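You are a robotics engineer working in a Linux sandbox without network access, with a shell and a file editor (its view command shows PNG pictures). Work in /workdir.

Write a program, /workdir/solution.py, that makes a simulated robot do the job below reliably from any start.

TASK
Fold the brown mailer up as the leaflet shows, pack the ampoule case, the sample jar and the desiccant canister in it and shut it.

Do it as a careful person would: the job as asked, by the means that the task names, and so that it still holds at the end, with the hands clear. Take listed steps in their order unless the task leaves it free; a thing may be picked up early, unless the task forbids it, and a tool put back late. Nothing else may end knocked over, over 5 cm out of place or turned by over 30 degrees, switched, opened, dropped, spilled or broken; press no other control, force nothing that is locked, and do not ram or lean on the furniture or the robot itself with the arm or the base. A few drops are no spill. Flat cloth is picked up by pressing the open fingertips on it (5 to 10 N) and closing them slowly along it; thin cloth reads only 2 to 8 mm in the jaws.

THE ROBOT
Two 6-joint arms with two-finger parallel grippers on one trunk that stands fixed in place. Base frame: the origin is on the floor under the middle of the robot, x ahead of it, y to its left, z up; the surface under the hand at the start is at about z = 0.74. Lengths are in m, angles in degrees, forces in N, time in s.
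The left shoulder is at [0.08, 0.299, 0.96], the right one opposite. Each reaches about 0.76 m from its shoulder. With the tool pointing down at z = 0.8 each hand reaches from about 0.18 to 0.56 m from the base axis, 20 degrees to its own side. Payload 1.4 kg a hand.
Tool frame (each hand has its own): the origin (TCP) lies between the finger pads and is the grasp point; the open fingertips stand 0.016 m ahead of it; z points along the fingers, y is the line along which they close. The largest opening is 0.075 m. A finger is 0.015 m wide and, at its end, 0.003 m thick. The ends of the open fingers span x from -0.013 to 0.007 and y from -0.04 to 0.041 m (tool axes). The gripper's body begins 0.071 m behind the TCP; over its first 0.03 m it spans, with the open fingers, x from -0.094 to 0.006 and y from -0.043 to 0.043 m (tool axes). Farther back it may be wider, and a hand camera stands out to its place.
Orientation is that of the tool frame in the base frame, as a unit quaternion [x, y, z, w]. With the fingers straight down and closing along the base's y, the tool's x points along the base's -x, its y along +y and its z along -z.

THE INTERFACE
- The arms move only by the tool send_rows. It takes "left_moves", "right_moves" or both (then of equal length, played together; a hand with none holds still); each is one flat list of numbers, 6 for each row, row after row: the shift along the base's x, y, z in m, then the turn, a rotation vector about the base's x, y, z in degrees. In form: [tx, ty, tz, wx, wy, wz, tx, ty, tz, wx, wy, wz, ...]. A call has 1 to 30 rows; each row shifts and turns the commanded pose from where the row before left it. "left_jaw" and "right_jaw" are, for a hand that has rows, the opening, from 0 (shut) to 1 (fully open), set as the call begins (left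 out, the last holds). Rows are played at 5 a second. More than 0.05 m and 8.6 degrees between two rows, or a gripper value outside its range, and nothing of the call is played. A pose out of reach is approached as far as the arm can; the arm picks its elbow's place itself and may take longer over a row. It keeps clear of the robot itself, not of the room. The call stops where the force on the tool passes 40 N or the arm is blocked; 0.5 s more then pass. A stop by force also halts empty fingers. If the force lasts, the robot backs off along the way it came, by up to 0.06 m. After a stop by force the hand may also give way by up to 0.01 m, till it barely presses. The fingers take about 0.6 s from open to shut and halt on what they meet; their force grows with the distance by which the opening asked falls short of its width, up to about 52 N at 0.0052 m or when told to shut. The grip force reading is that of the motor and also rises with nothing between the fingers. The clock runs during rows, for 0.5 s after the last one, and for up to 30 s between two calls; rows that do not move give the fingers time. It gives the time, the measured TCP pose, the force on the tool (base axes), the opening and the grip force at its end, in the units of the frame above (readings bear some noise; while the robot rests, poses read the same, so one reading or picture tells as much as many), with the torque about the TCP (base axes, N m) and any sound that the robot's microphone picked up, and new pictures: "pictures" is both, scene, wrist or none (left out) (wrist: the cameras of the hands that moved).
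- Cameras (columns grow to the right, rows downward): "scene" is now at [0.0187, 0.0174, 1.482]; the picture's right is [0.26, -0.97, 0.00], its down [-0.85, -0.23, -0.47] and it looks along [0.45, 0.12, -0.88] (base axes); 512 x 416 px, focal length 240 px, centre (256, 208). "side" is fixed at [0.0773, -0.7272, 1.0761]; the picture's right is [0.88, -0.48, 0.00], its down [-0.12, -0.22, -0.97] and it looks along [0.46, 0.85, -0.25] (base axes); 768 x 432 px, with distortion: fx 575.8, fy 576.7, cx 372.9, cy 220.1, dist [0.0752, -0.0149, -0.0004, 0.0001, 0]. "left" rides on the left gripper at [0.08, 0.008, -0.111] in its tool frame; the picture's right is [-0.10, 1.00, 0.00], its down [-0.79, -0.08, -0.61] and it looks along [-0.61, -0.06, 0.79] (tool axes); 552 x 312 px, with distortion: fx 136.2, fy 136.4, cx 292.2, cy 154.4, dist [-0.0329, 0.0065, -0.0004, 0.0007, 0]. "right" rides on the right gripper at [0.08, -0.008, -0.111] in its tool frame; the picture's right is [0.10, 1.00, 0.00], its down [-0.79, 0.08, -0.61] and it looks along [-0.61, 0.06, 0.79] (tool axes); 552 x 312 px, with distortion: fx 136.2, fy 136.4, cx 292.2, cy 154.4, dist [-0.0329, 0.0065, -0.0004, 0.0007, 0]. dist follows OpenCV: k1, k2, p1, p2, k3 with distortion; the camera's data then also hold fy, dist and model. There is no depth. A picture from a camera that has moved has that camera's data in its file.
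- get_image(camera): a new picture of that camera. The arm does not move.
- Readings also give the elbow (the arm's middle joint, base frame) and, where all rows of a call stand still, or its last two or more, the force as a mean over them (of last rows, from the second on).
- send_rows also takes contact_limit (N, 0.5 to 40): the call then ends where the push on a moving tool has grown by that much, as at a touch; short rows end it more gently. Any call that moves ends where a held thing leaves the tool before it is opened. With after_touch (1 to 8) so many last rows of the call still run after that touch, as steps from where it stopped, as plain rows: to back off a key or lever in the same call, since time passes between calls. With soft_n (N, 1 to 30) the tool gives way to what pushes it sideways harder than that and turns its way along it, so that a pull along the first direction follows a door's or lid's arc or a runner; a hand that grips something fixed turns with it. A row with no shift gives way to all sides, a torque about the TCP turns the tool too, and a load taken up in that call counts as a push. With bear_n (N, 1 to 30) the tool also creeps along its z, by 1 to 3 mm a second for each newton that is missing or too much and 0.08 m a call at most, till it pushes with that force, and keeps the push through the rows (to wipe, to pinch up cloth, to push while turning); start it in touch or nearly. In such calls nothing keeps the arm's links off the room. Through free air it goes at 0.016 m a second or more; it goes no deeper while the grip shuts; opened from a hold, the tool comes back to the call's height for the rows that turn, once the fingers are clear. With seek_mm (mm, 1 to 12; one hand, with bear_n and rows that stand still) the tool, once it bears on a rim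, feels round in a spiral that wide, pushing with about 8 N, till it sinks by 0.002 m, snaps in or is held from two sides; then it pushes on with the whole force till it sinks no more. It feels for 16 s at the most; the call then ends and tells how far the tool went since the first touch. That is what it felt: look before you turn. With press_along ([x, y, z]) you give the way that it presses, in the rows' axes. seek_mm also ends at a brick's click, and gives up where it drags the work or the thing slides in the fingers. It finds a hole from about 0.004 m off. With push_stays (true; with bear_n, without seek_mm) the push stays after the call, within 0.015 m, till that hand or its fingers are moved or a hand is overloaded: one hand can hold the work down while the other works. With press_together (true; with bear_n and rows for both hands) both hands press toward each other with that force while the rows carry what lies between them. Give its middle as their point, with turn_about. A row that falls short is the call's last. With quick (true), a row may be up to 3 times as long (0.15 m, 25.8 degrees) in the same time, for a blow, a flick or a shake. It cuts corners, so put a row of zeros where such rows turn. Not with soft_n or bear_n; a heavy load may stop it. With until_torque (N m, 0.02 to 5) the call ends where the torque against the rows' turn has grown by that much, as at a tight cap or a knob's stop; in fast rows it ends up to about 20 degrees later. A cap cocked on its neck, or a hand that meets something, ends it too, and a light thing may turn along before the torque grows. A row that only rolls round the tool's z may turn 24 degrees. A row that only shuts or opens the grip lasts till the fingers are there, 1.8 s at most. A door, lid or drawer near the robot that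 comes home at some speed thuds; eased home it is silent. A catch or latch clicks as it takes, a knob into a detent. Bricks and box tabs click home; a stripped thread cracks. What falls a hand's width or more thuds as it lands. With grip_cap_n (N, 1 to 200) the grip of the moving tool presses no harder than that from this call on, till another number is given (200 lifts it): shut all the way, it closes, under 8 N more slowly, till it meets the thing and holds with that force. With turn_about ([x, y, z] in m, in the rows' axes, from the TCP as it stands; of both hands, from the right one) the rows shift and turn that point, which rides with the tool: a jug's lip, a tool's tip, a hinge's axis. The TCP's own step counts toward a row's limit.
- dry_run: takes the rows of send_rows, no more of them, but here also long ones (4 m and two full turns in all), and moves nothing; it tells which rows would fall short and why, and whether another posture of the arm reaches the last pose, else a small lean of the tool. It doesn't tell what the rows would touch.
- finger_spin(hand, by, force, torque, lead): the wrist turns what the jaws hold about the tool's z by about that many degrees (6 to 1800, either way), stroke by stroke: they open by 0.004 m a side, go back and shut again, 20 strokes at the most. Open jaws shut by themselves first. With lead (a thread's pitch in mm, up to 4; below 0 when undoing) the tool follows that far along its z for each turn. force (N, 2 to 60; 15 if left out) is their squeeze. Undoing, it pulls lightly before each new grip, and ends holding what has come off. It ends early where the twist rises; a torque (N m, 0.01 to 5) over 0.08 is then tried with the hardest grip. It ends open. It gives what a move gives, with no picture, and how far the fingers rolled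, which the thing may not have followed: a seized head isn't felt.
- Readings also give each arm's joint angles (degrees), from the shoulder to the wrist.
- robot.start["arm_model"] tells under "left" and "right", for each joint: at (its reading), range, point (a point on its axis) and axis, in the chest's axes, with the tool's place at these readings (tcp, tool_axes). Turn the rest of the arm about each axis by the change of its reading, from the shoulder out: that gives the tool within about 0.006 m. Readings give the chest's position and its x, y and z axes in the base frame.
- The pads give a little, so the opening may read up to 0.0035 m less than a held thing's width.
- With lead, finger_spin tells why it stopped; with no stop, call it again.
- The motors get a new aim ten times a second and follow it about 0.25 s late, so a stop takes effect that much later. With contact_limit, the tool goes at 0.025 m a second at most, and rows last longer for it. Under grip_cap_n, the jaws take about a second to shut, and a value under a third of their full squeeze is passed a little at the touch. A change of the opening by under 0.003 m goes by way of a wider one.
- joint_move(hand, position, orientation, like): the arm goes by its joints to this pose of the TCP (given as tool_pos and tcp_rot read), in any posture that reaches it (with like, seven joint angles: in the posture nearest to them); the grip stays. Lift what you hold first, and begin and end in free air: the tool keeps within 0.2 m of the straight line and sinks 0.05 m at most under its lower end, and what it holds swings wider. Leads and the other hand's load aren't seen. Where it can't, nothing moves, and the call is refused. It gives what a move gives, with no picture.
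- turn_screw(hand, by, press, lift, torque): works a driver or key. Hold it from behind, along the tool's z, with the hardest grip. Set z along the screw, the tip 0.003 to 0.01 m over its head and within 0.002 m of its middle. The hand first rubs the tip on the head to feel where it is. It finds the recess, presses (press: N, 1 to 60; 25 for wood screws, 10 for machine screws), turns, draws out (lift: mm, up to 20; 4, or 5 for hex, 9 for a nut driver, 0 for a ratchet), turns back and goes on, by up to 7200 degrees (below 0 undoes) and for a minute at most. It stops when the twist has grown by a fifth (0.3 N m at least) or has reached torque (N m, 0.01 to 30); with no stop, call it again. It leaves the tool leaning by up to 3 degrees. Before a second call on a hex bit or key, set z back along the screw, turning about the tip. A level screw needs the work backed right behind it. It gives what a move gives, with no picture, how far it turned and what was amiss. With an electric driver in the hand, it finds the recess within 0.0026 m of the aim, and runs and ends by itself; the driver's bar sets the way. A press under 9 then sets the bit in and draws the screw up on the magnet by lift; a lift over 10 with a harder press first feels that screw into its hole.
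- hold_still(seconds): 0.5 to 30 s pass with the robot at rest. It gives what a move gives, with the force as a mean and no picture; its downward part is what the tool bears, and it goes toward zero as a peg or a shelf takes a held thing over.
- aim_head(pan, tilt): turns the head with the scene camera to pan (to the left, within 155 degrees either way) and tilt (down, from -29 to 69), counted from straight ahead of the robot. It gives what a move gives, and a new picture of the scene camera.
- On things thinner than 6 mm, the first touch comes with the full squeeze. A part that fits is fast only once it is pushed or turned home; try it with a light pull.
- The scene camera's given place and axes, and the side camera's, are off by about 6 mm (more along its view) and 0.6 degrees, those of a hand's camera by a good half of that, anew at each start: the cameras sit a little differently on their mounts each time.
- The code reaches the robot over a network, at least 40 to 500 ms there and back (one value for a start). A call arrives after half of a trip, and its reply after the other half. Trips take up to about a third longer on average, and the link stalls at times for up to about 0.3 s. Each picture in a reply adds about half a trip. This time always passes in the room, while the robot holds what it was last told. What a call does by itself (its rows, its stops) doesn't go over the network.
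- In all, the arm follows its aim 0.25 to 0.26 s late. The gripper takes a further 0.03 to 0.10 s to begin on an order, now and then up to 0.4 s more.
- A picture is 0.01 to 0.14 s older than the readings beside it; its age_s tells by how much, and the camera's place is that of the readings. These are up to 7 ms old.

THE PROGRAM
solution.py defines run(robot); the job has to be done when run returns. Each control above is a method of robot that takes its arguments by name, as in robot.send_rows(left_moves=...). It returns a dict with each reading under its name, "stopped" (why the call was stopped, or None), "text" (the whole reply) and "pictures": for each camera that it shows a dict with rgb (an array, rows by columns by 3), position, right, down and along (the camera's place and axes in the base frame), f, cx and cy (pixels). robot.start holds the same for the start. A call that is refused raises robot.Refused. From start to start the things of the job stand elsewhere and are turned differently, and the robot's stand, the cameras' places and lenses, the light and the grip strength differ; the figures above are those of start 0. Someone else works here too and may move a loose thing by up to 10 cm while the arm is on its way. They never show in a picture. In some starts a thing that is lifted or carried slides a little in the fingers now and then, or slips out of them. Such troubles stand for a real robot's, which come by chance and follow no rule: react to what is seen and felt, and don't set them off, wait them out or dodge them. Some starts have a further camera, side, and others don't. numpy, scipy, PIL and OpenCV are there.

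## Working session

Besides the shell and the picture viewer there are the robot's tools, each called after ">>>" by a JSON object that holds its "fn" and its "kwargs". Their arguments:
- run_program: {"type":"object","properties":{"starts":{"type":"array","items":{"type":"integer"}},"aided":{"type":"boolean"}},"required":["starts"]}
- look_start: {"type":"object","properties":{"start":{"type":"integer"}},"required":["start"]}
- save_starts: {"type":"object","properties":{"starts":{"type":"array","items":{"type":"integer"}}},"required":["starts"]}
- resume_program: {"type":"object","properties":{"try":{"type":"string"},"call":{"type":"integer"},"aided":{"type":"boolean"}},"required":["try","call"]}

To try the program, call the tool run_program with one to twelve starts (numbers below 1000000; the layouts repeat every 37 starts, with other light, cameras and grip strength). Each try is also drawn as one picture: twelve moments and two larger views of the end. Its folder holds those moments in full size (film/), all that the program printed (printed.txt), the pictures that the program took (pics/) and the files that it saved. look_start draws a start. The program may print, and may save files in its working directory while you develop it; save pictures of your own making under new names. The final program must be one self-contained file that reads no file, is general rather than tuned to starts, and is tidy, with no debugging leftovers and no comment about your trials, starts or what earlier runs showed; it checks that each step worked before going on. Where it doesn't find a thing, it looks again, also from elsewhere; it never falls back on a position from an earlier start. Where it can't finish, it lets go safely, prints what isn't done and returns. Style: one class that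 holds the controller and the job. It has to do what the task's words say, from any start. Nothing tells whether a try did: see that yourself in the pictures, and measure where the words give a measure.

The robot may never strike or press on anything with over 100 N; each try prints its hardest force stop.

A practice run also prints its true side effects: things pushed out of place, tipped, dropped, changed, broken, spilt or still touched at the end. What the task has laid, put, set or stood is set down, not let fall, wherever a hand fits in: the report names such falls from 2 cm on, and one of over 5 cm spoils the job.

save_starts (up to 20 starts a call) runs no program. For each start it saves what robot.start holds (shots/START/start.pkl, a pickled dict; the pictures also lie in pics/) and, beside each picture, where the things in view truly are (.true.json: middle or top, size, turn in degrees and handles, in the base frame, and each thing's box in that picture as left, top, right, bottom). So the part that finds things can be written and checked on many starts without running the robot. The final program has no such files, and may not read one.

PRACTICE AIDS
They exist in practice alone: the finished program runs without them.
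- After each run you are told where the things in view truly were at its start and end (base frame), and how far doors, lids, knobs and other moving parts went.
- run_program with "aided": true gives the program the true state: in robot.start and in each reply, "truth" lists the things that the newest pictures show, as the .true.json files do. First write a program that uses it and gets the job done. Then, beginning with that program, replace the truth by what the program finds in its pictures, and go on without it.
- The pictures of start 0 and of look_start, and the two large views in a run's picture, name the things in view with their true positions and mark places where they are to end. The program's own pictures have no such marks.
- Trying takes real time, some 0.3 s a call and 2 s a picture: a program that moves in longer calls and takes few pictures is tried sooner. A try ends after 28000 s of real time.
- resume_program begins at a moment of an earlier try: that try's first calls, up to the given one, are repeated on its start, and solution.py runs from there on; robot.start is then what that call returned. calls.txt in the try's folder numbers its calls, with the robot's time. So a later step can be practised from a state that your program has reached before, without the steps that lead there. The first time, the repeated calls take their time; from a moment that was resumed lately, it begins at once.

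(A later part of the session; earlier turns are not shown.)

>>> {"fn": "run_program", "kwargs": {"starts": [149,153,160,171,197,185,186,187,188,189,190,191], "aided": true}}

```text
start 149: the program ran to its end; ended at 1031 s after 433 calls; force stops 0; side effects: none; picture: runs/088_start149/film.png
truly, at the start (base frame, m): brown mailer middle [0.406, 0.099, 0.741], turned -155.0 degrees; ampoule case middle [0.383, -0.268, 0.749], turned -160.0 degrees; brown mailer inside top [0.408, 0.095, 0.743], turned -155.0 degrees; sample jar middle [0.364, 0.327, 0.752], turned -55.0 degrees; desiccant canister middle [0.453, 0.353, 0.748], turned 56.0 degrees; brown mailer right inner wall middle [0.237, 0.019, 0.741], turned to -0.0 degrees (shut 90.0, open 0.0); brown mailer right wall top middle [0.266, 0.033, 0.741], turned to -0.0 degrees (shut 90.0, open 0.0); brown mailer right back ear middle [0.338, -0.024, 0.741], turned to 0.0 degrees (shut 90.0, open 0.0); brown mailer right outer wall middle [0.295, 0.047, 0.741], turned to -0.0 degrees (shut 90.0, open 0.0); brown mailer front wall middle [0.371, 0.173, 0.741], turned to 0.0 degrees (shut 90.0, open 0.0); brown mailer right lid wing middle [0.383, -0.095, 0.741], turned to 0.0 degrees (shut 90.0, open 0.0); brown mailer right front ear middle [0.268, 0.124, 0.741], turned to -0.0 degrees (shut 90.0, open 0.0); brown mailer back wall middle [0.441, 0.023, 0.741], turned to -0.0 degrees (shut 90.0, open 0.0); brown mailer left front ear middle [0.474, 0.221, 0.741], turned to -0.0 degrees (shut 90.0, open 0.0); brown mailer lid middle [0.476, -0.05, 0.741], turned to -0.0 degrees (shut 90.0, open 0.0); brown mailer left outer wall middle [0.517, 0.151, 0.741], turned to -0.0 degrees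 (shut 90.0, open 0.0)
truly, at the end (base frame, m): brown mailer middle [0.446, 0.047, 0.741], turned -85.0 degrees; ampoule case middle [0.453, 0.008, 0.752], turned -175.0 degrees; brown mailer inside top [0.45, 0.047, 0.743], turned -85.0 degrees; sample jar middle [0.476, 0.09, 0.755], turned -53.0 degrees; desiccant canister middle [0.43, 0.053, 0.751], turned 55.0 degrees; brown mailer left wall top middle [0.438, 0.137, 0.8], turned to 89.7 degrees (shut 90.0, open 0.0); brown mailer left front ear middle [0.408, 0.134, 0.769], turned to 89.5 degrees (shut 90.0, open 0.0); brown mailer left outer wall middle [0.438, 0.14, 0.771], turned to 89.5 degrees (shut 90.0, open 0.0); brown mailer left inner wall middle [0.439, 0.133, 0.771], turned to 89.6 degrees (shut 90.0, open 0.0); brown mailer left lid wing middle [0.446, 0.125, 0.776], turned to 102.0 degrees (shut 90.0, open 0.0); brown mailer left back ear middle [0.471, 0.139, 0.771], turned to 89.4 degrees (shut 90.0, open 0.0); hose plug middle [0.44, -0.455, 0.747], turned -180.0 degrees; brown mailer lid middle [0.453, 0.047, 0.797], turned to 97.4 degrees (shut 90.0, open 0.0); hose plug middle [0.395, -0.495, 0.747], turned -180.0 degrees; brown mailer right wall top middle [0.454, -0.043, 0.799], turned to 92.7 degrees (shut 90.0, open 0.0); brown mailer front wall middle [0.392, 0.042, 0.77], turned to 90.0 degrees (shut 90.0, open 0.0)
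truly, parts that move: brown mailer right inner wall turns from 90 (shut) to 0 (open) degrees: -0 at the start, -0 to 110.5 on the way, 86.6 at the end; brown mailer right wall top turns from 90 (shut) to 0 (open) degrees: -0 at the start, -0 to 99.2 on the way, 92.7 at the end; brown mailer right back ear turns from 90 (shut) to 0 (open) degrees: 0 at the start, -76 to 172 on the way, 89.4 at the end; brown mailer right outer wall turns from 90 (shut) to 0 (open) degrees: -0 at the start, -0 to 90.5 on the way, 89.5 at the end; brown mailer front wall turns from 90 (shut) to 0 (open) degrees: 0 at the start, 0 to 160.2 on the way, 90 at the end; brown mailer right lid wing turns from 90 (shut) to 0 (open) degrees: 0 at the start, 0 to 172 on the way, 101.8 at the end; brown mailer right front ear turns from 90 (shut) to 0 (open) degrees: -0 at the start, -75.8 to 154.5 on the way, 89.5 at the end; brown mailer back wall turns from 90 (shut) to 0 (open) degrees: -0 at the start, -1.4 to 160.3 on the way, 85.1 at the end
Setback with shutting the lid: stopped in row 2 (right hand): the held thing left the tool; the commanded pose is now the measured one
The mailer is folded, packed and shut.

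start 153: the program ran to its end; ended at 1055 s after 424 calls; force stops 0; side effects: none; picture: runs/088_start153/film.png
truly, at the start (base frame, m): brown mailer middle [0.474, 0.123, 0.741], turned -97.0 degrees; ampoule case middle [0.564, -0.133, 0.749], turned 84.0 degrees; brown mailer inside top [0.477, 0.123, 0.743], turned -97.0 degrees; sample jar middle [0.513, 0.412, 0.752], turned 25.0 degrees; desiccant canister middle [0.652, 0.406, 0.748], turned 19.0 degrees; brown mailer left front ear middle [0.407, 0.246, 0.741], turned to -0.0 degrees (shut 90.0, open 0.0); brown mailer right front ear middle [0.378, 0.021, 0.741], turned to -0.0 degrees (shut 90.0, open 0.0); brown mailer left inner wall middle [0.497, 0.308, 0.741], turned to 0.0 degrees (shut 90.0, open 0.0); brown mailer right inner wall middle [0.45, -0.062, 0.741], turned to 0.0 degrees (shut 90.0, open 0.0); brown mailer left wall top middle [0.493, 0.277, 0.741], turned to 0.0 degrees (shut 90.0, open 0.0); brown mailer right wall top middle [0.454, -0.03, 0.741], turned to 0.0 degrees (shut 90.0, open 0.0); brown mailer left outer wall middle [0.489, 0.245, 0.741], turned to -0.0 degrees (shut 90.0, open 0.0); brown mailer right outer wall middle [0.458, 0.002, 0.741], turned to -0.0 degrees (shut 90.0, open 0.0); brown mailer front wall middle [0.391, 0.134, 0.741], turned to 0.0 degrees (shut 90.0, open 0.0); brown mailer left back ear middle [0.569, 0.225, 0.741], turned to 0.0 degrees (shut 90.0, open 0.0); brown mailer right back ear middle [0.54, 0.0, 0.741], turned to 0.0 degrees (shut 90.0, open 0.0)
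truly, at the end (base frame, m): brown mailer middle [0.448, 0.048, 0.741], turned -91.0 degrees; ampoule case middle [0.449, 0.014, 0.752], turned -2.0 degrees; brown mailer inside top [0.452, 0.048, 0.743], turned -91.0 degrees; sample jar middle [0.483, 0.087, 0.755], turned 41.0 degrees; desiccant canister middle [0.428, 0.059, 0.751], turned -20.0 degrees; brown mailer left wall top middle [0.45, 0.139, 0.8], turned to 82.3 degrees (shut 90.0, open 0.0); brown mailer left front ear middle [0.42, 0.139, 0.769], turned to 89.5 degrees (shut 90.0, open 0.0); brown mailer left outer wall middle [0.45, 0.142, 0.771], turned to 89.6 degrees (shut 90.0, open 0.0); brown mailer left inner wall middle [0.45, 0.135, 0.772], turned to 96.9 degrees (shut 90.0, open 0.0); brown mailer left lid wing middle [0.456, 0.126, 0.776], turned to 102.1 degrees (shut 90.0, open 0.0); brown mailer left back ear middle [0.482, 0.138, 0.771], turned to 89.6 degrees (shut 90.0, open 0.0); brown mailer lid middle [0.453, 0.048, 0.797], turned to 96.6 degrees (shut 90.0, open 0.0); brown mailer front wall middle [0.394, 0.05, 0.77], turned to 90.1 degrees (shut 90.0, open 0.0); brown mailer right wall top middle [0.446, -0.042, 0.799], turned to 93.0 degrees (shut 90.0, open 0.0); brown mailer tuck flap middle [0.399, 0.049, 0.769], turned to 82.4 degrees (shut 90.0, open 0.0); brown mailer right front ear middle [0.415, -0.041, 0.769], turned to 89.5 degrees (shut 90.0, open 0.0)
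truly, parts that move: brown mailer left front ear turns from 90 (shut) to 0 (open) degrees: -0 at the start, -76.7 to 161.6 on the way, 89.5 at the end; brown mailer right front ear turns from 90 (shut) to 0 (open) degrees: -0 at the start, -76.7 to 149.7 on the way, 89.5 at the end; brown mailer left inner wall turns from 90 (shut) to 0 (open) degrees: 0 at the start, 0 to 110 on the way, 96.9 at the end; brown mailer right inner wall turns from 90 (shut) to 0 (open) degrees: 0 at the start, 0 to 105.9 on the way, 86.3 at the end; brown mailer left wall top turns from 90 (shut) to 0 (open) degrees: 0 at the start, -0.2 to 99.3 on the way, 82.3 at the end; brown mailer right wall top turns from 90 (shut) to 0 (open) degrees: 0 at the start, 0 to 99.3 on the way, 93 at the end; brown mailer left outer wall turns from 90 (shut) to 0 (open) degrees: -0 at the start, -0.1 to 90.5 on the way, 89.6 at the end; brown mailer right outer wall turns from 90 (shut) to 0 (open) degrees: -0 at the start, -0.4 to 90.5 on the way, 89.5 at the end
The mailer is folded, packed and shut.

start 160: the program ran to its end; ended at 1058 s after 427 calls; force stops 0; side effects: none; picture: runs/088_start160/film.png
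truly, at the start (base frame, m): brown mailer middle [0.525, -0.029, 0.741], turned 143.0 degrees; ampoule case middle [0.301, -0.314, 0.749], turned 127.0 degrees; brown mailer inside top [0.522, -0.032, 0.743], turned 143.0 degrees; sample jar middle [0.588, 0.229, 0.752], turned -6.0 degrees; desiccant canister middle [0.645, 0.071, 0.748], turned 145.0 degrees; brown mailer right inner wall middle [0.376, 0.084, 0.741], turned to -0.0 degrees (shut 90.0, open 0.0); brown mailer right wall top middle [0.402, 0.065, 0.741], turned to -0.0 degrees (shut 90.0, open 0.0); brown mailer right outer wall middle [0.427, 0.045, 0.741], turned to -0.0 degrees (shut 90.0, open 0.0); brown mailer right back ear middle [0.385, -0.025, 0.741], turned to 0.0 degrees (shut 90.0, open 0.0); brown mailer right front ear middle [0.484, 0.105, 0.741], turned to -0.0 degrees (shut 90.0, open 0.0); brown mailer right lid wing middle [0.343, -0.098, 0.741], turned to 0.0 degrees (shut 90.0, open 0.0); brown mailer tuck flap middle [0.378, -0.222, 0.741], turned to -0.0 degrees (shut 90.0, open 0.0); brown mailer lid middle [0.425, -0.16, 0.741], turned to -0.0 degrees (shut 90.0, open 0.0); brown mailer back wall middle [0.474, -0.095, 0.741], turned to -0.0 degrees (shut 90.0, open 0.0); brown mailer front wall middle [0.575, 0.037, 0.741], turned to 0.0 degrees (shut 90.0, open 0.0); brown mailer left lid wing middle [0.507, -0.223, 0.741], turned to 0.0 degrees (shut 90.0, open 0.0)
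truly, at the end (base frame, m): brown mailer middle [0.526, -0.124, 0.741], turned -94.0 degrees; ampoule case middle [0.521, -0.163, 0.752], turned 174.0 degrees; brown mailer inside top [0.53, -0.124, 0.743], turned -94.0 degrees; sample jar middle [0.543, -0.091, 0.755], turned -59.0 degrees; desiccant canister middle [0.499, -0.114, 0.751], turned -167.0 degrees; brown mailer left lid wing middle [0.557, -0.047, 0.844], turned to 99.3 degrees (shut 90.0, open 0.0); brown mailer tuck flap middle [0.532, -0.124, 0.906], turned to 58.1 degrees (shut 90.0, open 0.0); brown mailer left wall top middle [0.532, -0.034, 0.8], turned to 81.6 degrees (shut 90.0, open 0.0); brown mailer lid middle [0.572, -0.127, 0.849], turned to 23.3 degrees (shut 90.0, open 0.0); brown mailer left outer wall middle [0.532, -0.031, 0.771], turned to 89.6 degrees (shut 90.0, open 0.0); brown mailer left inner wall middle [0.532, -0.038, 0.772], turned to 97.6 degrees (shut 90.0, open 0.0); brown mailer left front ear middle [0.502, -0.032, 0.769], turned to 89.5 degrees (shut 90.0, open 0.0); brown mailer left back ear middle [0.566, -0.036, 0.772], turned to 89.6 degrees (shut 90.0, open 0.0); brown mailer front wall middle [0.472, -0.12, 0.77], turned to 90.0 degrees (shut 90.0, open 0.0); brown mailer right lid wing middle [0.546, -0.206, 0.844], turned to 94.1 degrees (shut 90.0, open 0.0); brown mailer back wall middle [0.583, -0.128, 0.77], turned to 83.3 degrees (shut 90.0, open 0.0)
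truly, parts that move: brown mailer right inner wall turns from 90 (shut) to 0 (open) degrees: -0 at the start, -0 to 111.1 on the way, 98 at the end; brown mailer right wall top turns from 90 (shut) to 0 (open) degrees: -0 at the start, -0 to 99.2 on the way, 81.2 at the end; brown mailer right outer wall turns from 90 (shut) to 0 (open) degrees: -0 at the start, -5.6 to 90.5 on the way, 89.6 at the end; brown mailer right back ear turns from 90 (shut) to 0 (open) degrees: 0 at the start, -70.1 to 171.2 on the way, 89.5 at the end; brown mailer right front ear turns from 90 (shut) to 0 (open) degrees: -0 at the start, -76.4 to 151.3 on the way, 89.5 at the end; brown mailer right lid wing turns from 90 (shut) to 0 (open) degrees: 0 at the start, 0 to 172 on the way, 94.1 at the end; brown mailer tuck flap turns from 90 (shut) to 0 (open) degrees: -0 at the start, -1.2 to 108.8 on the way, 58.1 at the end; brown mailer lid turns from 90 (shut) to 0 (open) degrees: -0 at the start, -85.5 to 85.5 on the way, 23.3 at the end
Setback with packing the sample jar: the sample jar is not where it was
Setback with shutting the lid: the fingers did not meet the card
Setback with shutting the lid: the right hand has strayed from its way
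Setback with shutting the lid: row 8 is out of reach
Setback with shutting the lid: row 1 is out of reach
Setback with shutting the lid: row 1 is out of reach
Gave up: lost track of shutting the lid. Not done: shutting the lid.
The hands could not be taken clear: row 1 is out of reach.

start 171: the program ran to its end; ended at 1102 s after 413 calls; force stops 0; side effects: none; picture: runs/088_start171/film.png
truly, at the start (base frame, m): brown mailer middle [0.423, 0.011, 0.741], turned -143.0 degrees; ampoule case middle [0.402, -0.285, 0.749], turned 38.0 degrees; brown mailer inside top [0.425, 0.008, 0.743], turned -143.0 degrees; sample jar middle [0.676, 0.238, 0.752], turned 163.0 degrees; desiccant canister middle [0.708, 0.101, 0.748], turned -58.0 degrees; brown mailer right wall top middle [0.298, -0.081, 0.741], turned to 0.0 degrees (shut 90.0, open 0.0); brown mailer right inner wall middle [0.273, -0.1, 0.741], turned to 0.0 degrees (shut 90.0, open 0.0); brown mailer right outer wall middle [0.324, -0.062, 0.741], turned to -0.0 degrees (shut 90.0, open 0.0); brown mailer right back ear middle [0.38, -0.122, 0.741], turned to 0.0 degrees (shut 90.0, open 0.0); brown mailer right front ear middle [0.283, 0.009, 0.741], turned to -0.0 degrees (shut 90.0, open 0.0); brown mailer right lid wing middle [0.438, -0.183, 0.741], turned to 0.0 degrees (shut 90.0, open 0.0); brown mailer front wall middle [0.373, 0.078, 0.741], turned to -0.0 degrees (shut 90.0, open 0.0); brown mailer back wall middle [0.472, -0.056, 0.741], turned to -0.0 degrees (shut 90.0, open 0.0); brown mailer left front ear middle [0.465, 0.144, 0.741], turned to -0.0 degrees (shut 90.0, open 0.0); brown mailer lid middle [0.521, -0.121, 0.741], turned to -0.0 degrees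 (shut 90.0, open 0.0); brown mailer left outer wall middle [0.521, 0.084, 0.741], turned to -0.0 degrees (shut 90.0, open 0.0)
truly, at the end (base frame, m): brown mailer middle [0.459, -0.041, 0.741], turned -87.0 degrees; ampoule case middle [0.46, -0.078, 0.752], turned 3.0 degrees; brown mailer inside top [0.463, -0.041, 0.743], turned -87.0 degrees; sample jar middle [0.473, -0.004, 0.755], turned 171.0 degrees; desiccant canister middle [0.435, -0.031, 0.751], turned -37.0 degrees; brown mailer right wall top middle [0.463, -0.131, 0.8], turned to 80.6 degrees (shut 90.0, open 0.0); brown mailer right front ear middle [0.432, -0.132, 0.769], turned to 89.5 degrees (shut 90.0, open 0.0); brown mailer right outer wall middle [0.463, -0.134, 0.771], turned to 89.6 degrees (shut 90.0, open 0.0); brown mailer right inner wall middle [0.462, -0.127, 0.772], turned to 98.6 degrees (shut 90.0, open 0.0); brown mailer right lid wing middle [0.47, -0.119, 0.776], turned to 98.7 degrees (shut 90.0, open 0.0); brown mailer right back ear middle [0.496, -0.129, 0.771], turned to 89.5 degrees (shut 90.0, open 0.0); brown mailer left wall top middle [0.455, 0.049, 0.8], turned to 86.5 degrees (shut 90.0, open 0.0); brown mailer lid middle [0.466, -0.04, 0.797], turned to 98.3 degrees (shut 90.0, open 0.0); brown mailer front wall middle [0.405, -0.043, 0.77], turned to 90.0 degrees (shut 90.0, open 0.0); brown mailer left front ear middle [0.424, 0.048, 0.769], turned to 89.5 degrees (shut 90.0, open 0.0); hose plug middle [0.131, -0.421, 0.747], turned 135.0 degrees
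truly, parts that move: brown mailer right wall top turns from 90 (shut) to 0 (open) degrees: 0 at the start, 0 to 99.4 on the way, 80.6 at the end; brown mailer right inner wall turns from 90 (shut) to 0 (open) degrees: 0 at the start, 0 to 110.7 on the way, 98.6 at the end; brown mailer right outer wall turns from 90 (shut) to 0 (open) degrees: -0 at the start, -0 to 90.5 on the way, 89.6 at the end; brown mailer right back ear turns from 90 (shut) to 0 (open) degrees: 0 at the start, -71.7 to 165 on the way, 89.5 at the end; brown mailer right front ear turns from 90 (shut) to 0 (open) degrees: -0 at the start, -77 to 150.7 on the way, 89.5 at the end; brown mailer right lid wing turns from 90 (shut) to 0 (open) degrees: 0 at the start, 0 to 172 on the way, 98.7 at the end; brown mailer front wall turns from 90 (shut) to 0 (open) degrees: -0 at the start, -0 to 160.6 on the way, 90 at the end; brown mailer back wall turns from 90 (shut) to 0 (open) degrees: -0 at the start, -0.8 to 158.9 on the way, 84.1 at the end
The mailer is folded, packed and shut.

start 197: the program ran to its end; ended at 1085 s after 443 calls; force stops 0; side effects: none; picture: runs/088_start197/film.png
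truly, at the start (base frame, m): brown mailer middle [0.525, -0.029, 0.741], turned 143.0 degrees; ampoule case middle [0.301, -0.314, 0.749], turned 127.0 degrees; brown mailer inside top [0.522, -0.032, 0.743], turned 143.0 degrees; sample jar middle [0.588, 0.229, 0.752], turned -6.0 degrees; desiccant canister middle [0.645, 0.071, 0.748], turned 145.0 degrees; brown mailer right lid wing middle [0.343, -0.098, 0.741], turned to 0.0 degrees (shut 90.0, open 0.0); brown mailer right inner wall middle [0.376, 0.084, 0.741], turned to -0.0 degrees (shut 90.0, open 0.0); brown mailer right wall top middle [0.402, 0.065, 0.741], turned to -0.0 degrees (shut 90.0, open 0.0); brown mailer right back ear middle [0.385, -0.025, 0.741], turned to 0.0 degrees (shut 90.0, open 0.0); brown mailer right outer wall middle [0.427, 0.045, 0.741], turned to -0.0 degrees (shut 90.0, open 0.0); brown mailer tuck flap middle [0.378, -0.222, 0.741], turned to -0.0 degrees (shut 90.0, open 0.0); brown mailer lid middle [0.425, -0.16, 0.741], turned to -0.0 degrees (shut 90.0, open 0.0); brown mailer right front ear middle [0.484, 0.105, 0.741], turned to -0.0 degrees (shut 90.0, open 0.0); brown mailer back wall middle [0.474, -0.095, 0.741], turned to -0.0 degrees (shut 90.0, open 0.0); brown mailer left lid wing middle [0.507, -0.223, 0.741], turned to 0.0 degrees (shut 90.0, open 0.0); brown mailer front wall middle [0.575, 0.037, 0.741], turned to 0.0 degrees (shut 90.0, open 0.0)
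truly, at the end (base frame, m): brown mailer middle [0.452, -0.051, 0.741], turned -89.0 degrees; brown mailer inside top [0.456, -0.051, 0.743], turned -89.0 degrees; sample jar middle [0.462, -0.018, 0.755], turned -29.0 degrees; desiccant canister middle [0.428, -0.045, 0.751], turned 168.0 degrees; brown mailer right wall top middle [0.454, -0.141, 0.8], turned to 80.6 degrees (shut 90.0, open 0.0); brown mailer right front ear middle [0.423, -0.142, 0.77], turned to 89.5 degrees (shut 90.0, open 0.0); brown mailer right outer wall middle [0.454, -0.145, 0.771], turned to 89.6 degrees (shut 90.0, open 0.0); brown mailer right inner wall middle [0.454, -0.138, 0.772], turned to 98.6 degrees (shut 90.0, open 0.0); brown mailer right lid wing middle [0.462, -0.13, 0.776], turned to 98.9 degrees (shut 90.0, open 0.0); brown mailer right back ear middle [0.487, -0.141, 0.772], turned to 89.5 degrees (shut 90.0, open 0.0); brown mailer left wall top middle [0.45, 0.039, 0.8], turned to 82.5 degrees (shut 90.0, open 0.0); brown mailer lid middle [0.46, -0.051, 0.797], turned to 98.6 degrees (shut 90.0, open 0.0); brown mailer front wall middle [0.397, -0.052, 0.77], turned to 88.7 degrees (shut 90.0, open 0.0); brown mailer left front ear middle [0.419, 0.038, 0.77], turned to 89.9 degrees (shut 90.0, open 0.0); brown mailer tuck flap middle [0.404, -0.052, 0.769], turned to 80.0 degrees (shut 90.0, open 0.0); brown mailer left outer wall middle [0.45, 0.042, 0.771], turned to 89.6 degrees (shut 90.0, open 0.0)
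truly, parts that move: brown mailer right lid wing turns from 90 (shut) to 0 (open) degrees: 0 at the start, -4.7 to 172 on the way, 98.9 at the end; brown mailer right inner wall turns from 90 (shut) to 0 (open) degrees: -0 at the start, -0 to 110.1 on the way, 98.6 at the end; brown mailer right wall top turns from 90 (shut) to 0 (open) degrees: -0 at the start, -0 to 99.4 on the way, 80.6 at the end; brown mailer right back ear turns from 90 (shut) to 0 (open) degrees: 0 at the start, -77.1 to 167 on the way, 89.5 at the end; brown mailer right outer wall turns from 90 (shut) to 0 (open) degrees: -0 at the start, -2.7 to 90.5 on the way, 89.6 at the end; brown mailer tuck flap turns from 90 (shut) to 0 (open) degrees: -0 at the start, -3.3 to 116.4 on the way, 80 at the end; brown mailer lid turns from 90 (shut) to 0 (open) degrees: -0 at the start, -87.2 to 98.7 on the way, 98.6 at the end; brown mailer right front ear turns from 90 (shut) to 0 (open) degrees: -0 at the start, -76.2 to 145.9 on the way, 89.5 at the end
Setback with shutting the lid: the mailer is not seen as expected
The mailer is folded, packed and shut.

start 185: the program ran to its end; ended at 344 s after 151 calls; force stops 5, the hardest at 46 N; side effects: none; picture: runs/088_start185/film.png
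truly, at the start (base frame, m): brown mailer middle [0.449, 0.107, 0.742], turned -72.0 degrees; ampoule case middle [0.337, -0.204, 0.749], turned 98.0 degrees; brown mailer inside top [0.453, 0.108, 0.743], turned -72.0 degrees; sample jar middle [0.33, 0.352, 0.752], turned -32.0 degrees; desiccant canister middle [0.508, 0.336, 0.748], turned 88.0 degrees; brown mailer right front ear middle [0.407, -0.026, 0.741], turned to -0.0 degrees (shut 90.0, open 0.0); brown mailer front wall middle [0.371, 0.082, 0.741], turned to 0.0 degrees (shut 90.0, open 0.0); brown mailer left front ear middle [0.336, 0.19, 0.741], turned to -0.0 degrees (shut 90.0, open 0.0); brown mailer left inner wall middle [0.391, 0.285, 0.742], turned to 0.0 degrees (shut 90.0, open 0.0); brown mailer left wall top middle [0.401, 0.254, 0.742], turned to -0.0 degrees (shut 90.0, open 0.0); brown mailer left outer wall middle [0.411, 0.224, 0.742], turned to -0.0 degrees (shut 90.0, open 0.0); brown mailer right outer wall middle [0.487, -0.009, 0.742], turned to 0.0 degrees (shut 90.0, open 0.0); brown mailer right wall top middle [0.497, -0.04, 0.742], turned to 0.0 degrees (shut 90.0, open 0.0); brown mailer left back ear middle [0.492, 0.241, 0.742], turned to 0.0 degrees (shut 90.0, open 0.0); brown mailer right inner wall middle [0.507, -0.07, 0.742], turned to 0.0 degrees (shut 90.0, open 0.0); brown mailer back wall middle [0.528, 0.133, 0.742], turned to 0.0 degrees (shut 90.0, open 0.0)
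truly, at the end (base frame, m): brown mailer middle [0.4, 0.27, 0.741], turned 169.0 degrees; ampoule case middle [0.307, -0.324, 0.749], turned -5.0 degrees; brown mailer inside top [0.399, 0.266, 0.743], turned 169.0 degrees; sample jar middle [0.335, 0.365, 0.752], turned -43.0 degrees; desiccant canister middle [0.507, 0.337, 0.748], turned 88.0 degrees; brown mailer tuck flap middle [0.371, 0.125, 0.874], turned to -9.5 degrees (shut 90.0, open 0.0); brown mailer right lid wing middle [0.274, 0.168, 0.801], turned to 0.2 degrees (shut 90.0, open 0.0); brown mailer right front ear middle [0.307, 0.358, 0.77], turned to -41.1 degrees (shut 90.0, open 0.0); brown mailer lid middle [0.376, 0.148, 0.8], turned to 68.3 degrees (shut 90.0, open 0.0); brown mailer front wall middle [0.41, 0.321, 0.77], turned to 93.7 degrees (shut 90.0, open 0.0); brown mailer right outer wall middle [0.28, 0.294, 0.742], turned to 0.2 degrees (shut 90.0, open 0.0); brown mailer right wall top middle [0.248, 0.3, 0.742], turned to -0.2 degrees (shut 90.0, open 0.0); brown mailer right back ear middle [0.273, 0.212, 0.745], turned to 0.4 degrees (shut 90.0, open 0.0); brown mailer right inner wall middle [0.217, 0.306, 0.742], turned to -0.1 degrees (shut 90.0, open 0.0); brown mailer back wall middle [0.384, 0.189, 0.745], turned to 7.5 degrees (shut 90.0, open 0.0); brown mailer left lid wing middle [0.477, 0.128, 0.801], turned to 0.1 degrees (shut 90.0, open 0.0)
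truly, parts that move: brown mailer right front ear turns from 90 (shut) to 0 (open) degrees: -0 at the start, -75.5 to 0.1 on the way, -41.1 at the end; brown mailer front wall turns from 90 (shut) to 0 (open) degrees: 0 at the start, 0 to 160.1 on the way, 93.7 at the end; brown mailer left front ear turns from 90 (shut) to 0 (open) degrees: -0 at the start, -75.5 to 0.1 on the way, -42.2 at the end; brown mailer left inner wall turns from 90 (shut) to 0 (open) degrees: 0 at the start, 0 to 0.3 on the way, 0.2 at the end; brown mailer left wall top turns from 90 (shut) to 0 (open) degrees: -0 at the start, -0.1 to 0.1 on the way, -0 at the end; brown mailer left outer wall turns from 90 (shut) to 0 (open) degrees: -0 at the start, -0.2 to 3 on the way, 0.1 at the end; brown mailer right outer wall turns from 90 (shut) to 0 (open) degrees: 0 at the start, 0 to 4 on the way, 0.2 at the end; brown mailer right wall top turns from 90 (shut) to 0 (open) degrees: 0 at the start, -0.2 to 0 on the way, -0.2 at the end
Setback with the back wall: row 1 is out of reach
Setback with the back wall: stopped in row 6 (right hand): the force on the tool passed its limit at 40 N (the readings are from after the stop); the commanded pose is now the measured one
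Gave up: could not manage the back wall. Not done: raising the front and back walls, turning the mailer, folding in the ears and locking the sides, packing the things, folding the wings, shutting the lid.

start 186: the program ran to its end; ended at 884 s after 397 calls; force stops 0; side effects: none; picture: runs/088_start186/film.png
truly, at the start (base frame, m): brown mailer middle [0.406, 0.099, 0.741], turned -155.0 degrees; ampoule case middle [0.383, -0.268, 0.749], turned -160.0 degrees; brown mailer inside top [0.408, 0.095, 0.743], turned -155.0 degrees; sample jar middle [0.364, 0.327, 0.752], turned -55.0 degrees; desiccant canister middle [0.453, 0.353, 0.748], turned 56.0 degrees; brown mailer right inner wall middle [0.237, 0.019, 0.741], turned to -0.0 degrees (shut 90.0, open 0.0); brown mailer right wall top middle [0.266, 0.033, 0.741], turned to -0.0 degrees (shut 90.0, open 0.0); brown mailer right back ear middle [0.338, -0.024, 0.741], turned to 0.0 degrees (shut 90.0, open 0.0); brown mailer right outer wall middle [0.295, 0.047, 0.741], turned to -0.0 degrees (shut 90.0, open 0.0); brown mailer right lid wing middle [0.383, -0.095, 0.741], turned to 0.0 degrees (shut 90.0, open 0.0); brown mailer right front ear middle [0.268, 0.124, 0.741], turned to -0.0 degrees (shut 90.0, open 0.0); brown mailer front wall middle [0.371, 0.173, 0.741], turned to 0.0 degrees (shut 90.0, open 0.0); brown mailer back wall middle [0.441, 0.023, 0.741], turned to -0.0 degrees (shut 90.0, open 0.0); brown mailer lid middle [0.476, -0.05, 0.741], turned to -0.0 degrees (shut 90.0, open 0.0); brown mailer left front ear middle [0.474, 0.221, 0.741], turned to -0.0 degrees (shut 90.0, open 0.0); brown mailer left outer wall middle [0.517, 0.151, 0.741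], turned to -0.0 degrees (shut 90.0, open 0.0)
truly, at the end (base frame, m): brown mailer middle [0.458, 0.043, 0.741], turned -86.0 degrees; ampoule case middle [0.46, 0.003, 0.752], turned -176.0 degrees; brown mailer inside top [0.462, 0.043, 0.743], turned -86.0 degrees; sample jar middle [0.473, 0.077, 0.755], turned -52.0 degrees; desiccant canister middle [0.438, 0.053, 0.751], turned 58.0 degrees; brown mailer left wall top middle [0.451, 0.133, 0.8], turned to 80.6 degrees (shut 90.0, open 0.0); brown mailer left front ear middle [0.421, 0.131, 0.769], turned to 89.5 degrees (shut 90.0, open 0.0); brown mailer left outer wall middle [0.451, 0.136, 0.771], turned to 89.6 degrees (shut 90.0, open 0.0); brown mailer left inner wall middle [0.452, 0.129, 0.772], turned to 98.6 degrees (shut 90.0, open 0.0); brown mailer left lid wing middle [0.458, 0.124, 0.776], turned to 93.0 degrees (shut 90.0, open 0.0); brown mailer left back ear middle [0.484, 0.135, 0.771], turned to 89.7 degrees (shut 90.0, open 0.0); hose plug middle [0.44, -0.455, 0.747], turned -180.0 degrees; hose plug middle [0.395, -0.495, 0.747], turned -180.0 degrees; brown mailer lid middle [0.464, 0.044, 0.797], turned to 96.9 degrees (shut 90.0, open 0.0); brown mailer right wall top middle [0.465, -0.047, 0.799], turned to 93.3 degrees (shut 90.0, open 0.0); brown mailer front wall middle [0.404, 0.039, 0.77], turned to 90.1 degrees (shut 90.0, open 0.0)
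truly, parts that move: brown mailer right inner wall turns from 90 (shut) to 0 (open) degrees: -0 at the start, -0 to 111.3 on the way, 86 at the end; brown mailer right wall top turns from 90 (shut) to 0 (open) degrees: -0 at the start, -0 to 99.4 on the way, 93.3 at the end; brown mailer right back ear turns from 90 (shut) to 0 (open) degrees: 0 at the start, -76.6 to 164.7 on the way, 89.6 at the end; brown mailer right outer wall turns from 90 (shut) to 0 (open) degrees: -0 at the start, -0 to 90.5 on the way, 89.5 at the end; brown mailer right lid wing turns from 90 (shut) to 0 (open) degrees: 0 at the start, 0 to 172 on the way, 93.6 at the end; brown mailer right front ear turns from 90 (shut) to 0 (open) degrees: -0 at the start, -76.7 to 153.3 on the way, 89.5 at the end; brown mailer front wall turns from 90 (shut) to 0 (open) degrees: 0 at the start, 0 to 160.5 on the way, 90.1 at the end; brown mailer back wall turns from 90 (shut) to 0 (open) degrees: -0 at the start, -1.8 to 160.5 on the way, 85.6 at the end
Setback with packing the desiccant canister: the desiccant canister has moved
Setback with shutting the lid: the fingers do not hold the tuck against the wings
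The mailer is folded, packed and shut.

start 187: the program ran to its end; ended at 716 s after 339 calls; force stops 0; side effects: none; picture: runs/088_start187/film.png
truly, at the start (base frame, m): brown mailer middle [0.396, 0.019, 0.741], turned -162.0 degrees; ampoule case middle [0.266, -0.296, 0.749], turned 4.0 degrees; brown mailer inside top [0.397, 0.015, 0.743], turned -162.0 degrees; sample jar middle [0.36, 0.208, 0.752], turned -170.0 degrees; desiccant canister middle [0.32, 0.301, 0.748], turned -155.0 degrees; brown mailer right back ear middle [0.313, -0.094, 0.741], turned to 0.0 degrees (shut 90.0, open 0.0); brown mailer right outer wall middle [0.28, -0.019, 0.741], turned to -0.0 degrees (shut 90.0, open 0.0); brown mailer right lid wing middle [0.349, -0.17, 0.741], turned to 0.0 degrees (shut 90.0, open 0.0); brown mailer right wall top middle [0.249, -0.029, 0.741], turned to 0.0 degrees (shut 90.0, open 0.0); brown mailer back wall middle [0.422, -0.06, 0.741], turned to -0.0 degrees (shut 90.0, open 0.0); brown mailer right inner wall middle [0.218, -0.038, 0.741], turned to 0.0 degrees (shut 90.0, open 0.0); brown mailer lid middle [0.447, -0.138, 0.741], turned to -0.0 degrees (shut 90.0, open 0.0); brown mailer right front ear middle [0.263, 0.062, 0.741], turned to -0.0 degrees (shut 90.0, open 0.0); brown mailer front wall middle [0.371, 0.098, 0.741], turned to 0.0 degrees (shut 90.0, open 0.0); brown mailer tuck flap middle [0.471, -0.211, 0.741], turned to -0.0 degrees (shut 90.0, open 0.0); brown mailer left back ear middle [0.529, -0.024, 0.741], turned to 0.0 degrees (shut 90.0, open 0.0)
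truly, at the end (base frame, m): brown mailer middle [0.429, 0.056, 0.741], turned -91.0 degrees; ampoule case middle [0.304, -0.274, 0.749], turned 6.0 degrees; brown mailer inside top [0.433, 0.056, 0.743], turned -91.0 degrees; sample jar middle [0.407, 0.387, 0.752], turned -138.0 degrees; desiccant canister middle [0.327, 0.336, 0.748], turned -147.0 degrees; brown mailer left wall top middle [0.43, 0.146, 0.8], turned to 82.4 degrees (shut 90.0, open 0.0); brown mailer left lid wing middle [0.526, 0.158, 0.833], turned to 0.3 degrees (shut 90.0, open 0.0); brown mailer left front ear middle [0.399, 0.146, 0.769], turned to 89.5 degrees (shut 90.0, open 0.0); brown mailer left outer wall middle [0.43, 0.149, 0.771], turned to 89.6 degrees (shut 90.0, open 0.0); brown mailer left inner wall middle [0.43, 0.142, 0.772], turned to 96.8 degrees (shut 90.0, open 0.0); brown mailer left back ear middle [0.46, 0.146, 0.769], turned to 89.5 degrees (shut 90.0, open 0.0); hose plug middle [0.39, -0.455, 0.747], turned -180.0 degrees; hose plug middle [0.345, -0.495, 0.747], turned -180.0 degrees; brown mailer front wall middle [0.375, 0.056, 0.77], turned to 89.7 degrees (shut 90.0, open 0.0); brown mailer lid middle [0.524, 0.055, 0.832], turned to -51.1 degrees (shut 90.0, open 0.0); brown mailer right wall top middle [0.428, -0.034, 0.8], turned to 79.9 degrees (shut 90.0, open 0.0)
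truly, parts that move: brown mailer right back ear turns from 90 (shut) to 0 (open) degrees: 0 at the start, -74.3 to 165.4 on the way, 89.5 at the end; brown mailer right outer wall turns from 90 (shut) to 0 (open) degrees: -0 at the start, -0 to 90.4 on the way, 89.6 at the end; brown mailer right lid wing turns from 90 (shut) to 0 (open) degrees: 0 at the start, 0 to 0.3 on the way, 0.2 at the end; brown mailer right wall top turns from 90 (shut) to 0 (open) degrees: 0 at the start, 0 to 99.4 on the way, 79.9 at the end; brown mailer back wall turns from 90 (shut) to 0 (open) degrees: -0 at the start, -1.7 to 159.7 on the way, 89.7 at the end; brown mailer right inner wall turns from 90 (shut) to 0 (open) degrees: 0 at the start, 0 to 110.8 on the way, 99.2 at the end; brown mailer lid turns from 90 (shut) to 0 (open) degrees: -0 at the start, -90.9 to 82.8 on the way, -51.1 at the end; brown mailer right front ear turns from 90 (shut) to 0 (open) degrees: -0 at the start, -76 to 149.9 on the way, 89.5 at the end
Setback with the front wall: stopped in row 4 (right hand): the arm was blocked; the commanded pose is now the measured one
Gave up: could not manage packing the ampoule case. Not done: packing the things, folding the wings, shutting the lid.

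start 188: the program ran to its end; ended at 860 s after 391 calls; force stops 0; side effects: none; picture: runs/088_start188/film.png
truly, at the start (base frame, m): brown mailer middle [0.541, 0.01, 0.741], turned 114.0 degrees; ampoule case middle [0.358, -0.259, 0.749], turned 34.0 degrees; brown mailer inside top [0.537, 0.009, 0.743], turned 114.0 degrees; sample jar middle [0.476, 0.341, 0.752], turned -128.0 degrees; desiccant canister middle [0.371, 0.154, 0.748], turned 103.0 degrees; brown mailer tuck flap middle [0.32, -0.088, 0.741], turned to -0.0 degrees (shut 90.0, open 0.0); brown mailer lid middle [0.391, -0.057, 0.741], turned to -0.0 degrees (shut 90.0, open 0.0); brown mailer right lid wing middle [0.348, 0.037, 0.741], turned to 0.0 degrees (shut 90.0, open 0.0); brown mailer left lid wing middle [0.432, -0.151, 0.741], turned to 0.0 degrees (shut 90.0, open 0.0); brown mailer back wall middle [0.465, -0.024, 0.741], turned to -0.0 degrees (shut 90.0, open 0.0); brown mailer right back ear middle [0.42, 0.081, 0.741], turned to 0.0 degrees (shut 90.0, open 0.0); brown mailer left back ear middle [0.513, -0.127, 0.741], turned to 0.0 degrees (shut 90.0, open 0.0); brown mailer right inner wall middle [0.465, 0.181, 0.741], turned to 0.0 degrees (shut 90.0, open 0.0); brown mailer right wall top middle [0.478, 0.152, 0.741], turned to 0.0 degrees (shut 90.0, open 0.0); brown mailer right outer wall middle [0.491, 0.122, 0.741], turned to -0.0 degrees (shut 90.0, open 0.0); brown mailer left outer wall middle [0.591, -0.101, 0.741], turned to -0.0 degrees (shut 90.0, open 0.0)
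truly, at the end (base frame, m): brown mailer middle [0.435, 0.054, 0.741], turned -89.0 degrees; ampoule case middle [0.44, 0.014, 0.752], turned 1.0 degrees; brown mailer inside top [0.439, 0.054, 0.743], turned -89.0 degrees; sample jar middle [0.448, 0.089, 0.755], turned -131.0 degrees; desiccant canister middle [0.418, 0.059, 0.751], turned 128.0 degrees; brown mailer left wall top middle [0.433, 0.144, 0.8], turned to 81.4 degrees (shut 90.0, open 0.0); brown mailer left front ear middle [0.402, 0.143, 0.769], turned to 89.5 degrees (shut 90.0, open 0.0); brown mailer left outer wall middle [0.433, 0.147, 0.771], turned to 89.6 degrees (shut 90.0, open 0.0); brown mailer left inner wall middle [0.433, 0.14, 0.772], turned to 97.8 degrees (shut 90.0, open 0.0); brown mailer left lid wing middle [0.439, 0.133, 0.776], turned to 98.3 degrees (shut 90.0, open 0.0); brown mailer left back ear middle [0.465, 0.144, 0.771], turned to 89.6 degrees (shut 90.0, open 0.0); hose plug middle [0.445, -0.445, 0.747], turned -180.0 degrees; hose plug middle [0.49, -0.405, 0.747], turned -180.0 degrees; brown mailer lid middle [0.44, 0.054, 0.797], turned to 96.4 degrees (shut 90.0, open 0.0); hose plug middle [0.4, -0.49, 0.747], turned -180.0 degrees; brown mailer right wall top middle [0.437, -0.037, 0.799], turned to 92.6 degrees (shut 90.0, open 0.0)
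truly, parts that move: brown mailer tuck flap turns from 90 (shut) to 0 (open) degrees: -0 at the start, -2.5 to 116.5 on the way, 82.5 at the end; brown mailer lid turns from 90 (shut) to 0 (open) degrees: -0 at the start, -86.6 to 96.5 on the way, 96.4 at the end; brown mailer right lid wing turns from 90 (shut) to 0 (open) degrees: 0 at the start, 0 to 172 on the way, 97.6 at the end; brown mailer left lid wing turns from 90 (shut) to 0 (open) degrees: 0 at the start, 0 to 172 on the way, 98.3 at the end; brown mailer back wall turns from 90 (shut) to 0 (open) degrees: -0 at the start, -1 to 160.2 on the way, 86 at the end; brown mailer right back ear turns from 90 (shut) to 0 (open) degrees: 0 at the start, -75.8 to 162.8 on the way, 89.4 at the end; brown mailer left back ear turns from 90 (shut) to 0 (open) degrees: 0 at the start, -75.8 to 164.3 on the way, 89.6 at the end; brown mailer right inner wall turns from 90 (shut) to 0 (open) degrees: 0 at the start, 0 to 109.8 on the way, 86.7 at the end
The mailer is folded, packed and shut.

start 189: the program ran to its end; ended at 887 s after 408 calls; force stops 1, the hardest at 40 N; side effects: none; picture: runs/088_start189/film.png
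truly, at the start (base frame, m): brown mailer middle [0.4, 0.141, 0.741], turned -127.0 degrees; ampoule case middle [0.339, -0.183, 0.749], turned 82.0 degrees; brown mailer inside top [0.403, 0.138, 0.743], turned -127.0 degrees; sample jar middle [0.389, 0.354, 0.752], turned 99.0 degrees; desiccant canister middle [0.299, 0.306, 0.748], turned 61.0 degrees; brown mailer right inner wall middle [0.289, -0.009, 0.741], turned to 0.0 degrees (shut 90.0, open 0.0); brown mailer right wall top middle [0.308, 0.017, 0.741], turned to 0.0 degrees (shut 90.0, open 0.0); brown mailer right outer wall middle [0.327, 0.043, 0.741], turned to -0.0 degrees (shut 90.0, open 0.0); brown mailer right front ear middle [0.267, 0.098, 0.741], turned to -0.0 degrees (shut 90.0, open 0.0); brown mailer right back ear middle [0.398, 0.001, 0.741], turned to 0.0 degrees (shut 90.0, open 0.0); brown mailer front wall middle [0.334, 0.19, 0.741], turned to 0.0 degrees (shut 90.0, open 0.0); brown mailer right lid wing middle [0.471, -0.04, 0.741], turned to 0.0 degrees (shut 90.0, open 0.0); brown mailer left front ear middle [0.402, 0.281, 0.741], turned to -0.0 degrees (shut 90.0, open 0.0); brown mailer back wall middle [0.467, 0.091, 0.741], turned to -0.0 degrees (shut 90.0, open 0.0); brown mailer left outer wall middle [0.473, 0.239, 0.741], turned to -0.0 degrees (shut 90.0, open 0.0); brown mailer lid middle [0.532, 0.043, 0.741], turned to -0.0 degrees (shut 90.0, open 0.0)
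truly, at the end (base frame, m): brown mailer middle [0.437, 0.064, 0.741], turned -89.0 degrees; ampoule case middle [0.441, 0.029, 0.752], turned 2.0 degrees; brown mailer inside top [0.441, 0.064, 0.743], turned -89.0 degrees; sample jar middle [0.453, 0.101, 0.755], turned 100.0 degrees; desiccant canister middle [0.413, 0.074, 0.751], turned 95.0 degrees; brown mailer left wall top middle [0.435, 0.154, 0.8], turned to 81.7 degrees (shut 90.0, open 0.0); brown mailer left front ear middle [0.404, 0.154, 0.769], turned to 89.5 degrees (shut 90.0, open 0.0); hose plug middle [0.39, -0.405, 0.747], turned -180.0 degrees; brown mailer left outer wall middle [0.434, 0.158, 0.771], turned to 89.6 degrees (shut 90.0, open 0.0); brown mailer left inner wall middle [0.435, 0.151, 0.772], turned to 97.5 degrees (shut 90.0, open 0.0); brown mailer left lid wing middle [0.441, 0.143, 0.776], turned to 98.3 degrees (shut 90.0, open 0.0); hose plug middle [0.345, -0.445, 0.747], turned -180.0 degrees; brown mailer left back ear middle [0.467, 0.155, 0.771], turned to 89.7 degrees (shut 90.0, open 0.0); brown mailer lid middle [0.442, 0.064, 0.797], turned to 96.6 degrees (shut 90.0, open 0.0); hose plug middle [0.3, -0.49, 0.747], turned -180.0 degrees; brown mailer front wall middle [0.383, 0.063, 0.77], turned to 89.7 degrees (shut 90.0, open 0.0)
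truly, parts that move: brown mailer right inner wall turns from 90 (shut) to 0 (open) degrees: 0 at the start, 0 to 110.6 on the way, 98.4 at the end; brown mailer right wall top turns from 90 (shut) to 0 (open) degrees: 0 at the start, 0 to 99.3 on the way, 80.8 at the end; brown mailer right outer wall turns from 90 (shut) to 0 (open) degrees: -0 at the start, -0 to 90.4 on the way, 89.6 at the end; brown mailer right front ear turns from 90 (shut) to 0 (open) degrees: -0 at the start, -76.9 to 149.8 on the way, 89.5 at the end; brown mailer right back ear turns from 90 (shut) to 0 (open) degrees: 0 at the start, -77.8 to 163.8 on the way, 89.5 at the end; brown mailer front wall turns from 90 (shut) to 0 (open) degrees: 0 at the start, 0 to 160.5 on the way, 89.7 at the end; brown mailer right lid wing turns from 90 (shut) to 0 (open) degrees: 0 at the start, -0.1 to 172 on the way, 97.8 at the end; brown mailer left front ear turns from 90 (shut) to 0 (open) degrees: -0 at the start, -76.9 to 163.1 on the way, 89.5 at the end
Setback with the back wall: stopped in row 1 (right hand): the arm was blocked (hand on something outside); the commanded pose is now the measured one
The mailer is folded, packed and shut.

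start 190: the program ran to its end; ended at 882 s after 382 calls; force stops 0; side effects: none; picture: runs/088_start190/film.png
truly, at the start (base frame, m): brown mailer middle [0.473, 0.123, 0.741], turned -97.0 degrees; ampoule case middle [0.564, -0.133, 0.749], turned 84.0 degrees; brown mailer inside top [0.477, 0.123, 0.743], turned -97.0 degrees; sample jar middle [0.513, 0.412, 0.752], turned 25.0 degrees; desiccant canister middle [0.652, 0.407, 0.748], turned 19.0 degrees; brown mailer right front ear middle [0.378, 0.021, 0.741], turned to -0.0 degrees (shut 90.0, open 0.0); brown mailer right wall top middle [0.454, -0.03, 0.741], turned to 0.0 degrees (shut 90.0, open 0.0); brown mailer right inner wall middle [0.45, -0.062, 0.741], turned to 0.0 degrees (shut 90.0, open 0.0); brown mailer right outer wall middle [0.458, 0.002, 0.741], turned to -0.0 degrees (shut 90.0, open 0.0); brown mailer front wall middle [0.391, 0.134, 0.741], turned to 0.0 degrees (shut 90.0, open 0.0); brown mailer left front ear middle [0.407, 0.246, 0.741], turned to -0.0 degrees (shut 90.0, open 0.0); brown mailer left outer wall middle [0.489, 0.245, 0.741], turned to -0.0 degrees (shut 90.0, open 0.0); brown mailer left wall top middle [0.493, 0.277, 0.741], turned to 0.0 degrees (shut 90.0, open 0.0); brown mailer left inner wall middle [0.497, 0.308, 0.741], turned to 0.0 degrees (shut 90.0, open 0.0); brown mailer right back ear middle [0.54, 0.0, 0.741], turned to 0.0 degrees (shut 90.0, open 0.0); brown mailer back wall middle [0.556, 0.113, 0.741], turned to -0.0 degrees (shut 90.0, open 0.0)
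truly, at the end (base frame, m): brown mailer middle [0.443, 0.053, 0.741], turned -88.0 degrees; ampoule case middle [0.444, 0.011, 0.752], turned 2.0 degrees; brown mailer inside top [0.447, 0.053, 0.743], turned -88.0 degrees; sample jar middle [0.458, 0.09, 0.755], turned 14.0 degrees; desiccant canister middle [0.416, 0.062, 0.751], turned 15.0 degrees; brown mailer left wall top middle [0.44, 0.143, 0.8], turned to 82.4 degrees (shut 90.0, open 0.0); brown mailer left front ear middle [0.41, 0.142, 0.769], turned to 89.5 degrees (shut 90.0, open 0.0); brown mailer left outer wall middle [0.44, 0.147, 0.771], turned to 89.6 degrees (shut 90.0, open 0.0); brown mailer left inner wall middle [0.44, 0.14, 0.772], turned to 96.9 degrees (shut 90.0, open 0.0); brown mailer left lid wing middle [0.449, 0.132, 0.776], turned to 98.6 degrees (shut 90.0, open 0.0); brown mailer left back ear middle [0.473, 0.145, 0.772], turned to 89.6 degrees (shut 90.0, open 0.0); brown mailer lid middle [0.451, 0.054, 0.797], turned to 98.9 degrees (shut 90.0, open 0.0); brown mailer front wall middle [0.39, 0.051, 0.77], turned to 90.3 degrees (shut 90.0, open 0.0); brown mailer tuck flap middle [0.396, 0.051, 0.769], turned to 79.7 degrees (shut 90.0, open 0.0); brown mailer right wall top middle [0.447, -0.037, 0.8], turned to 85.6 degrees (shut 90.0, open 0.0); brown mailer right front ear middle [0.417, -0.038, 0.769], turned to 89.5 degrees (shut 90.0, open 0.0)
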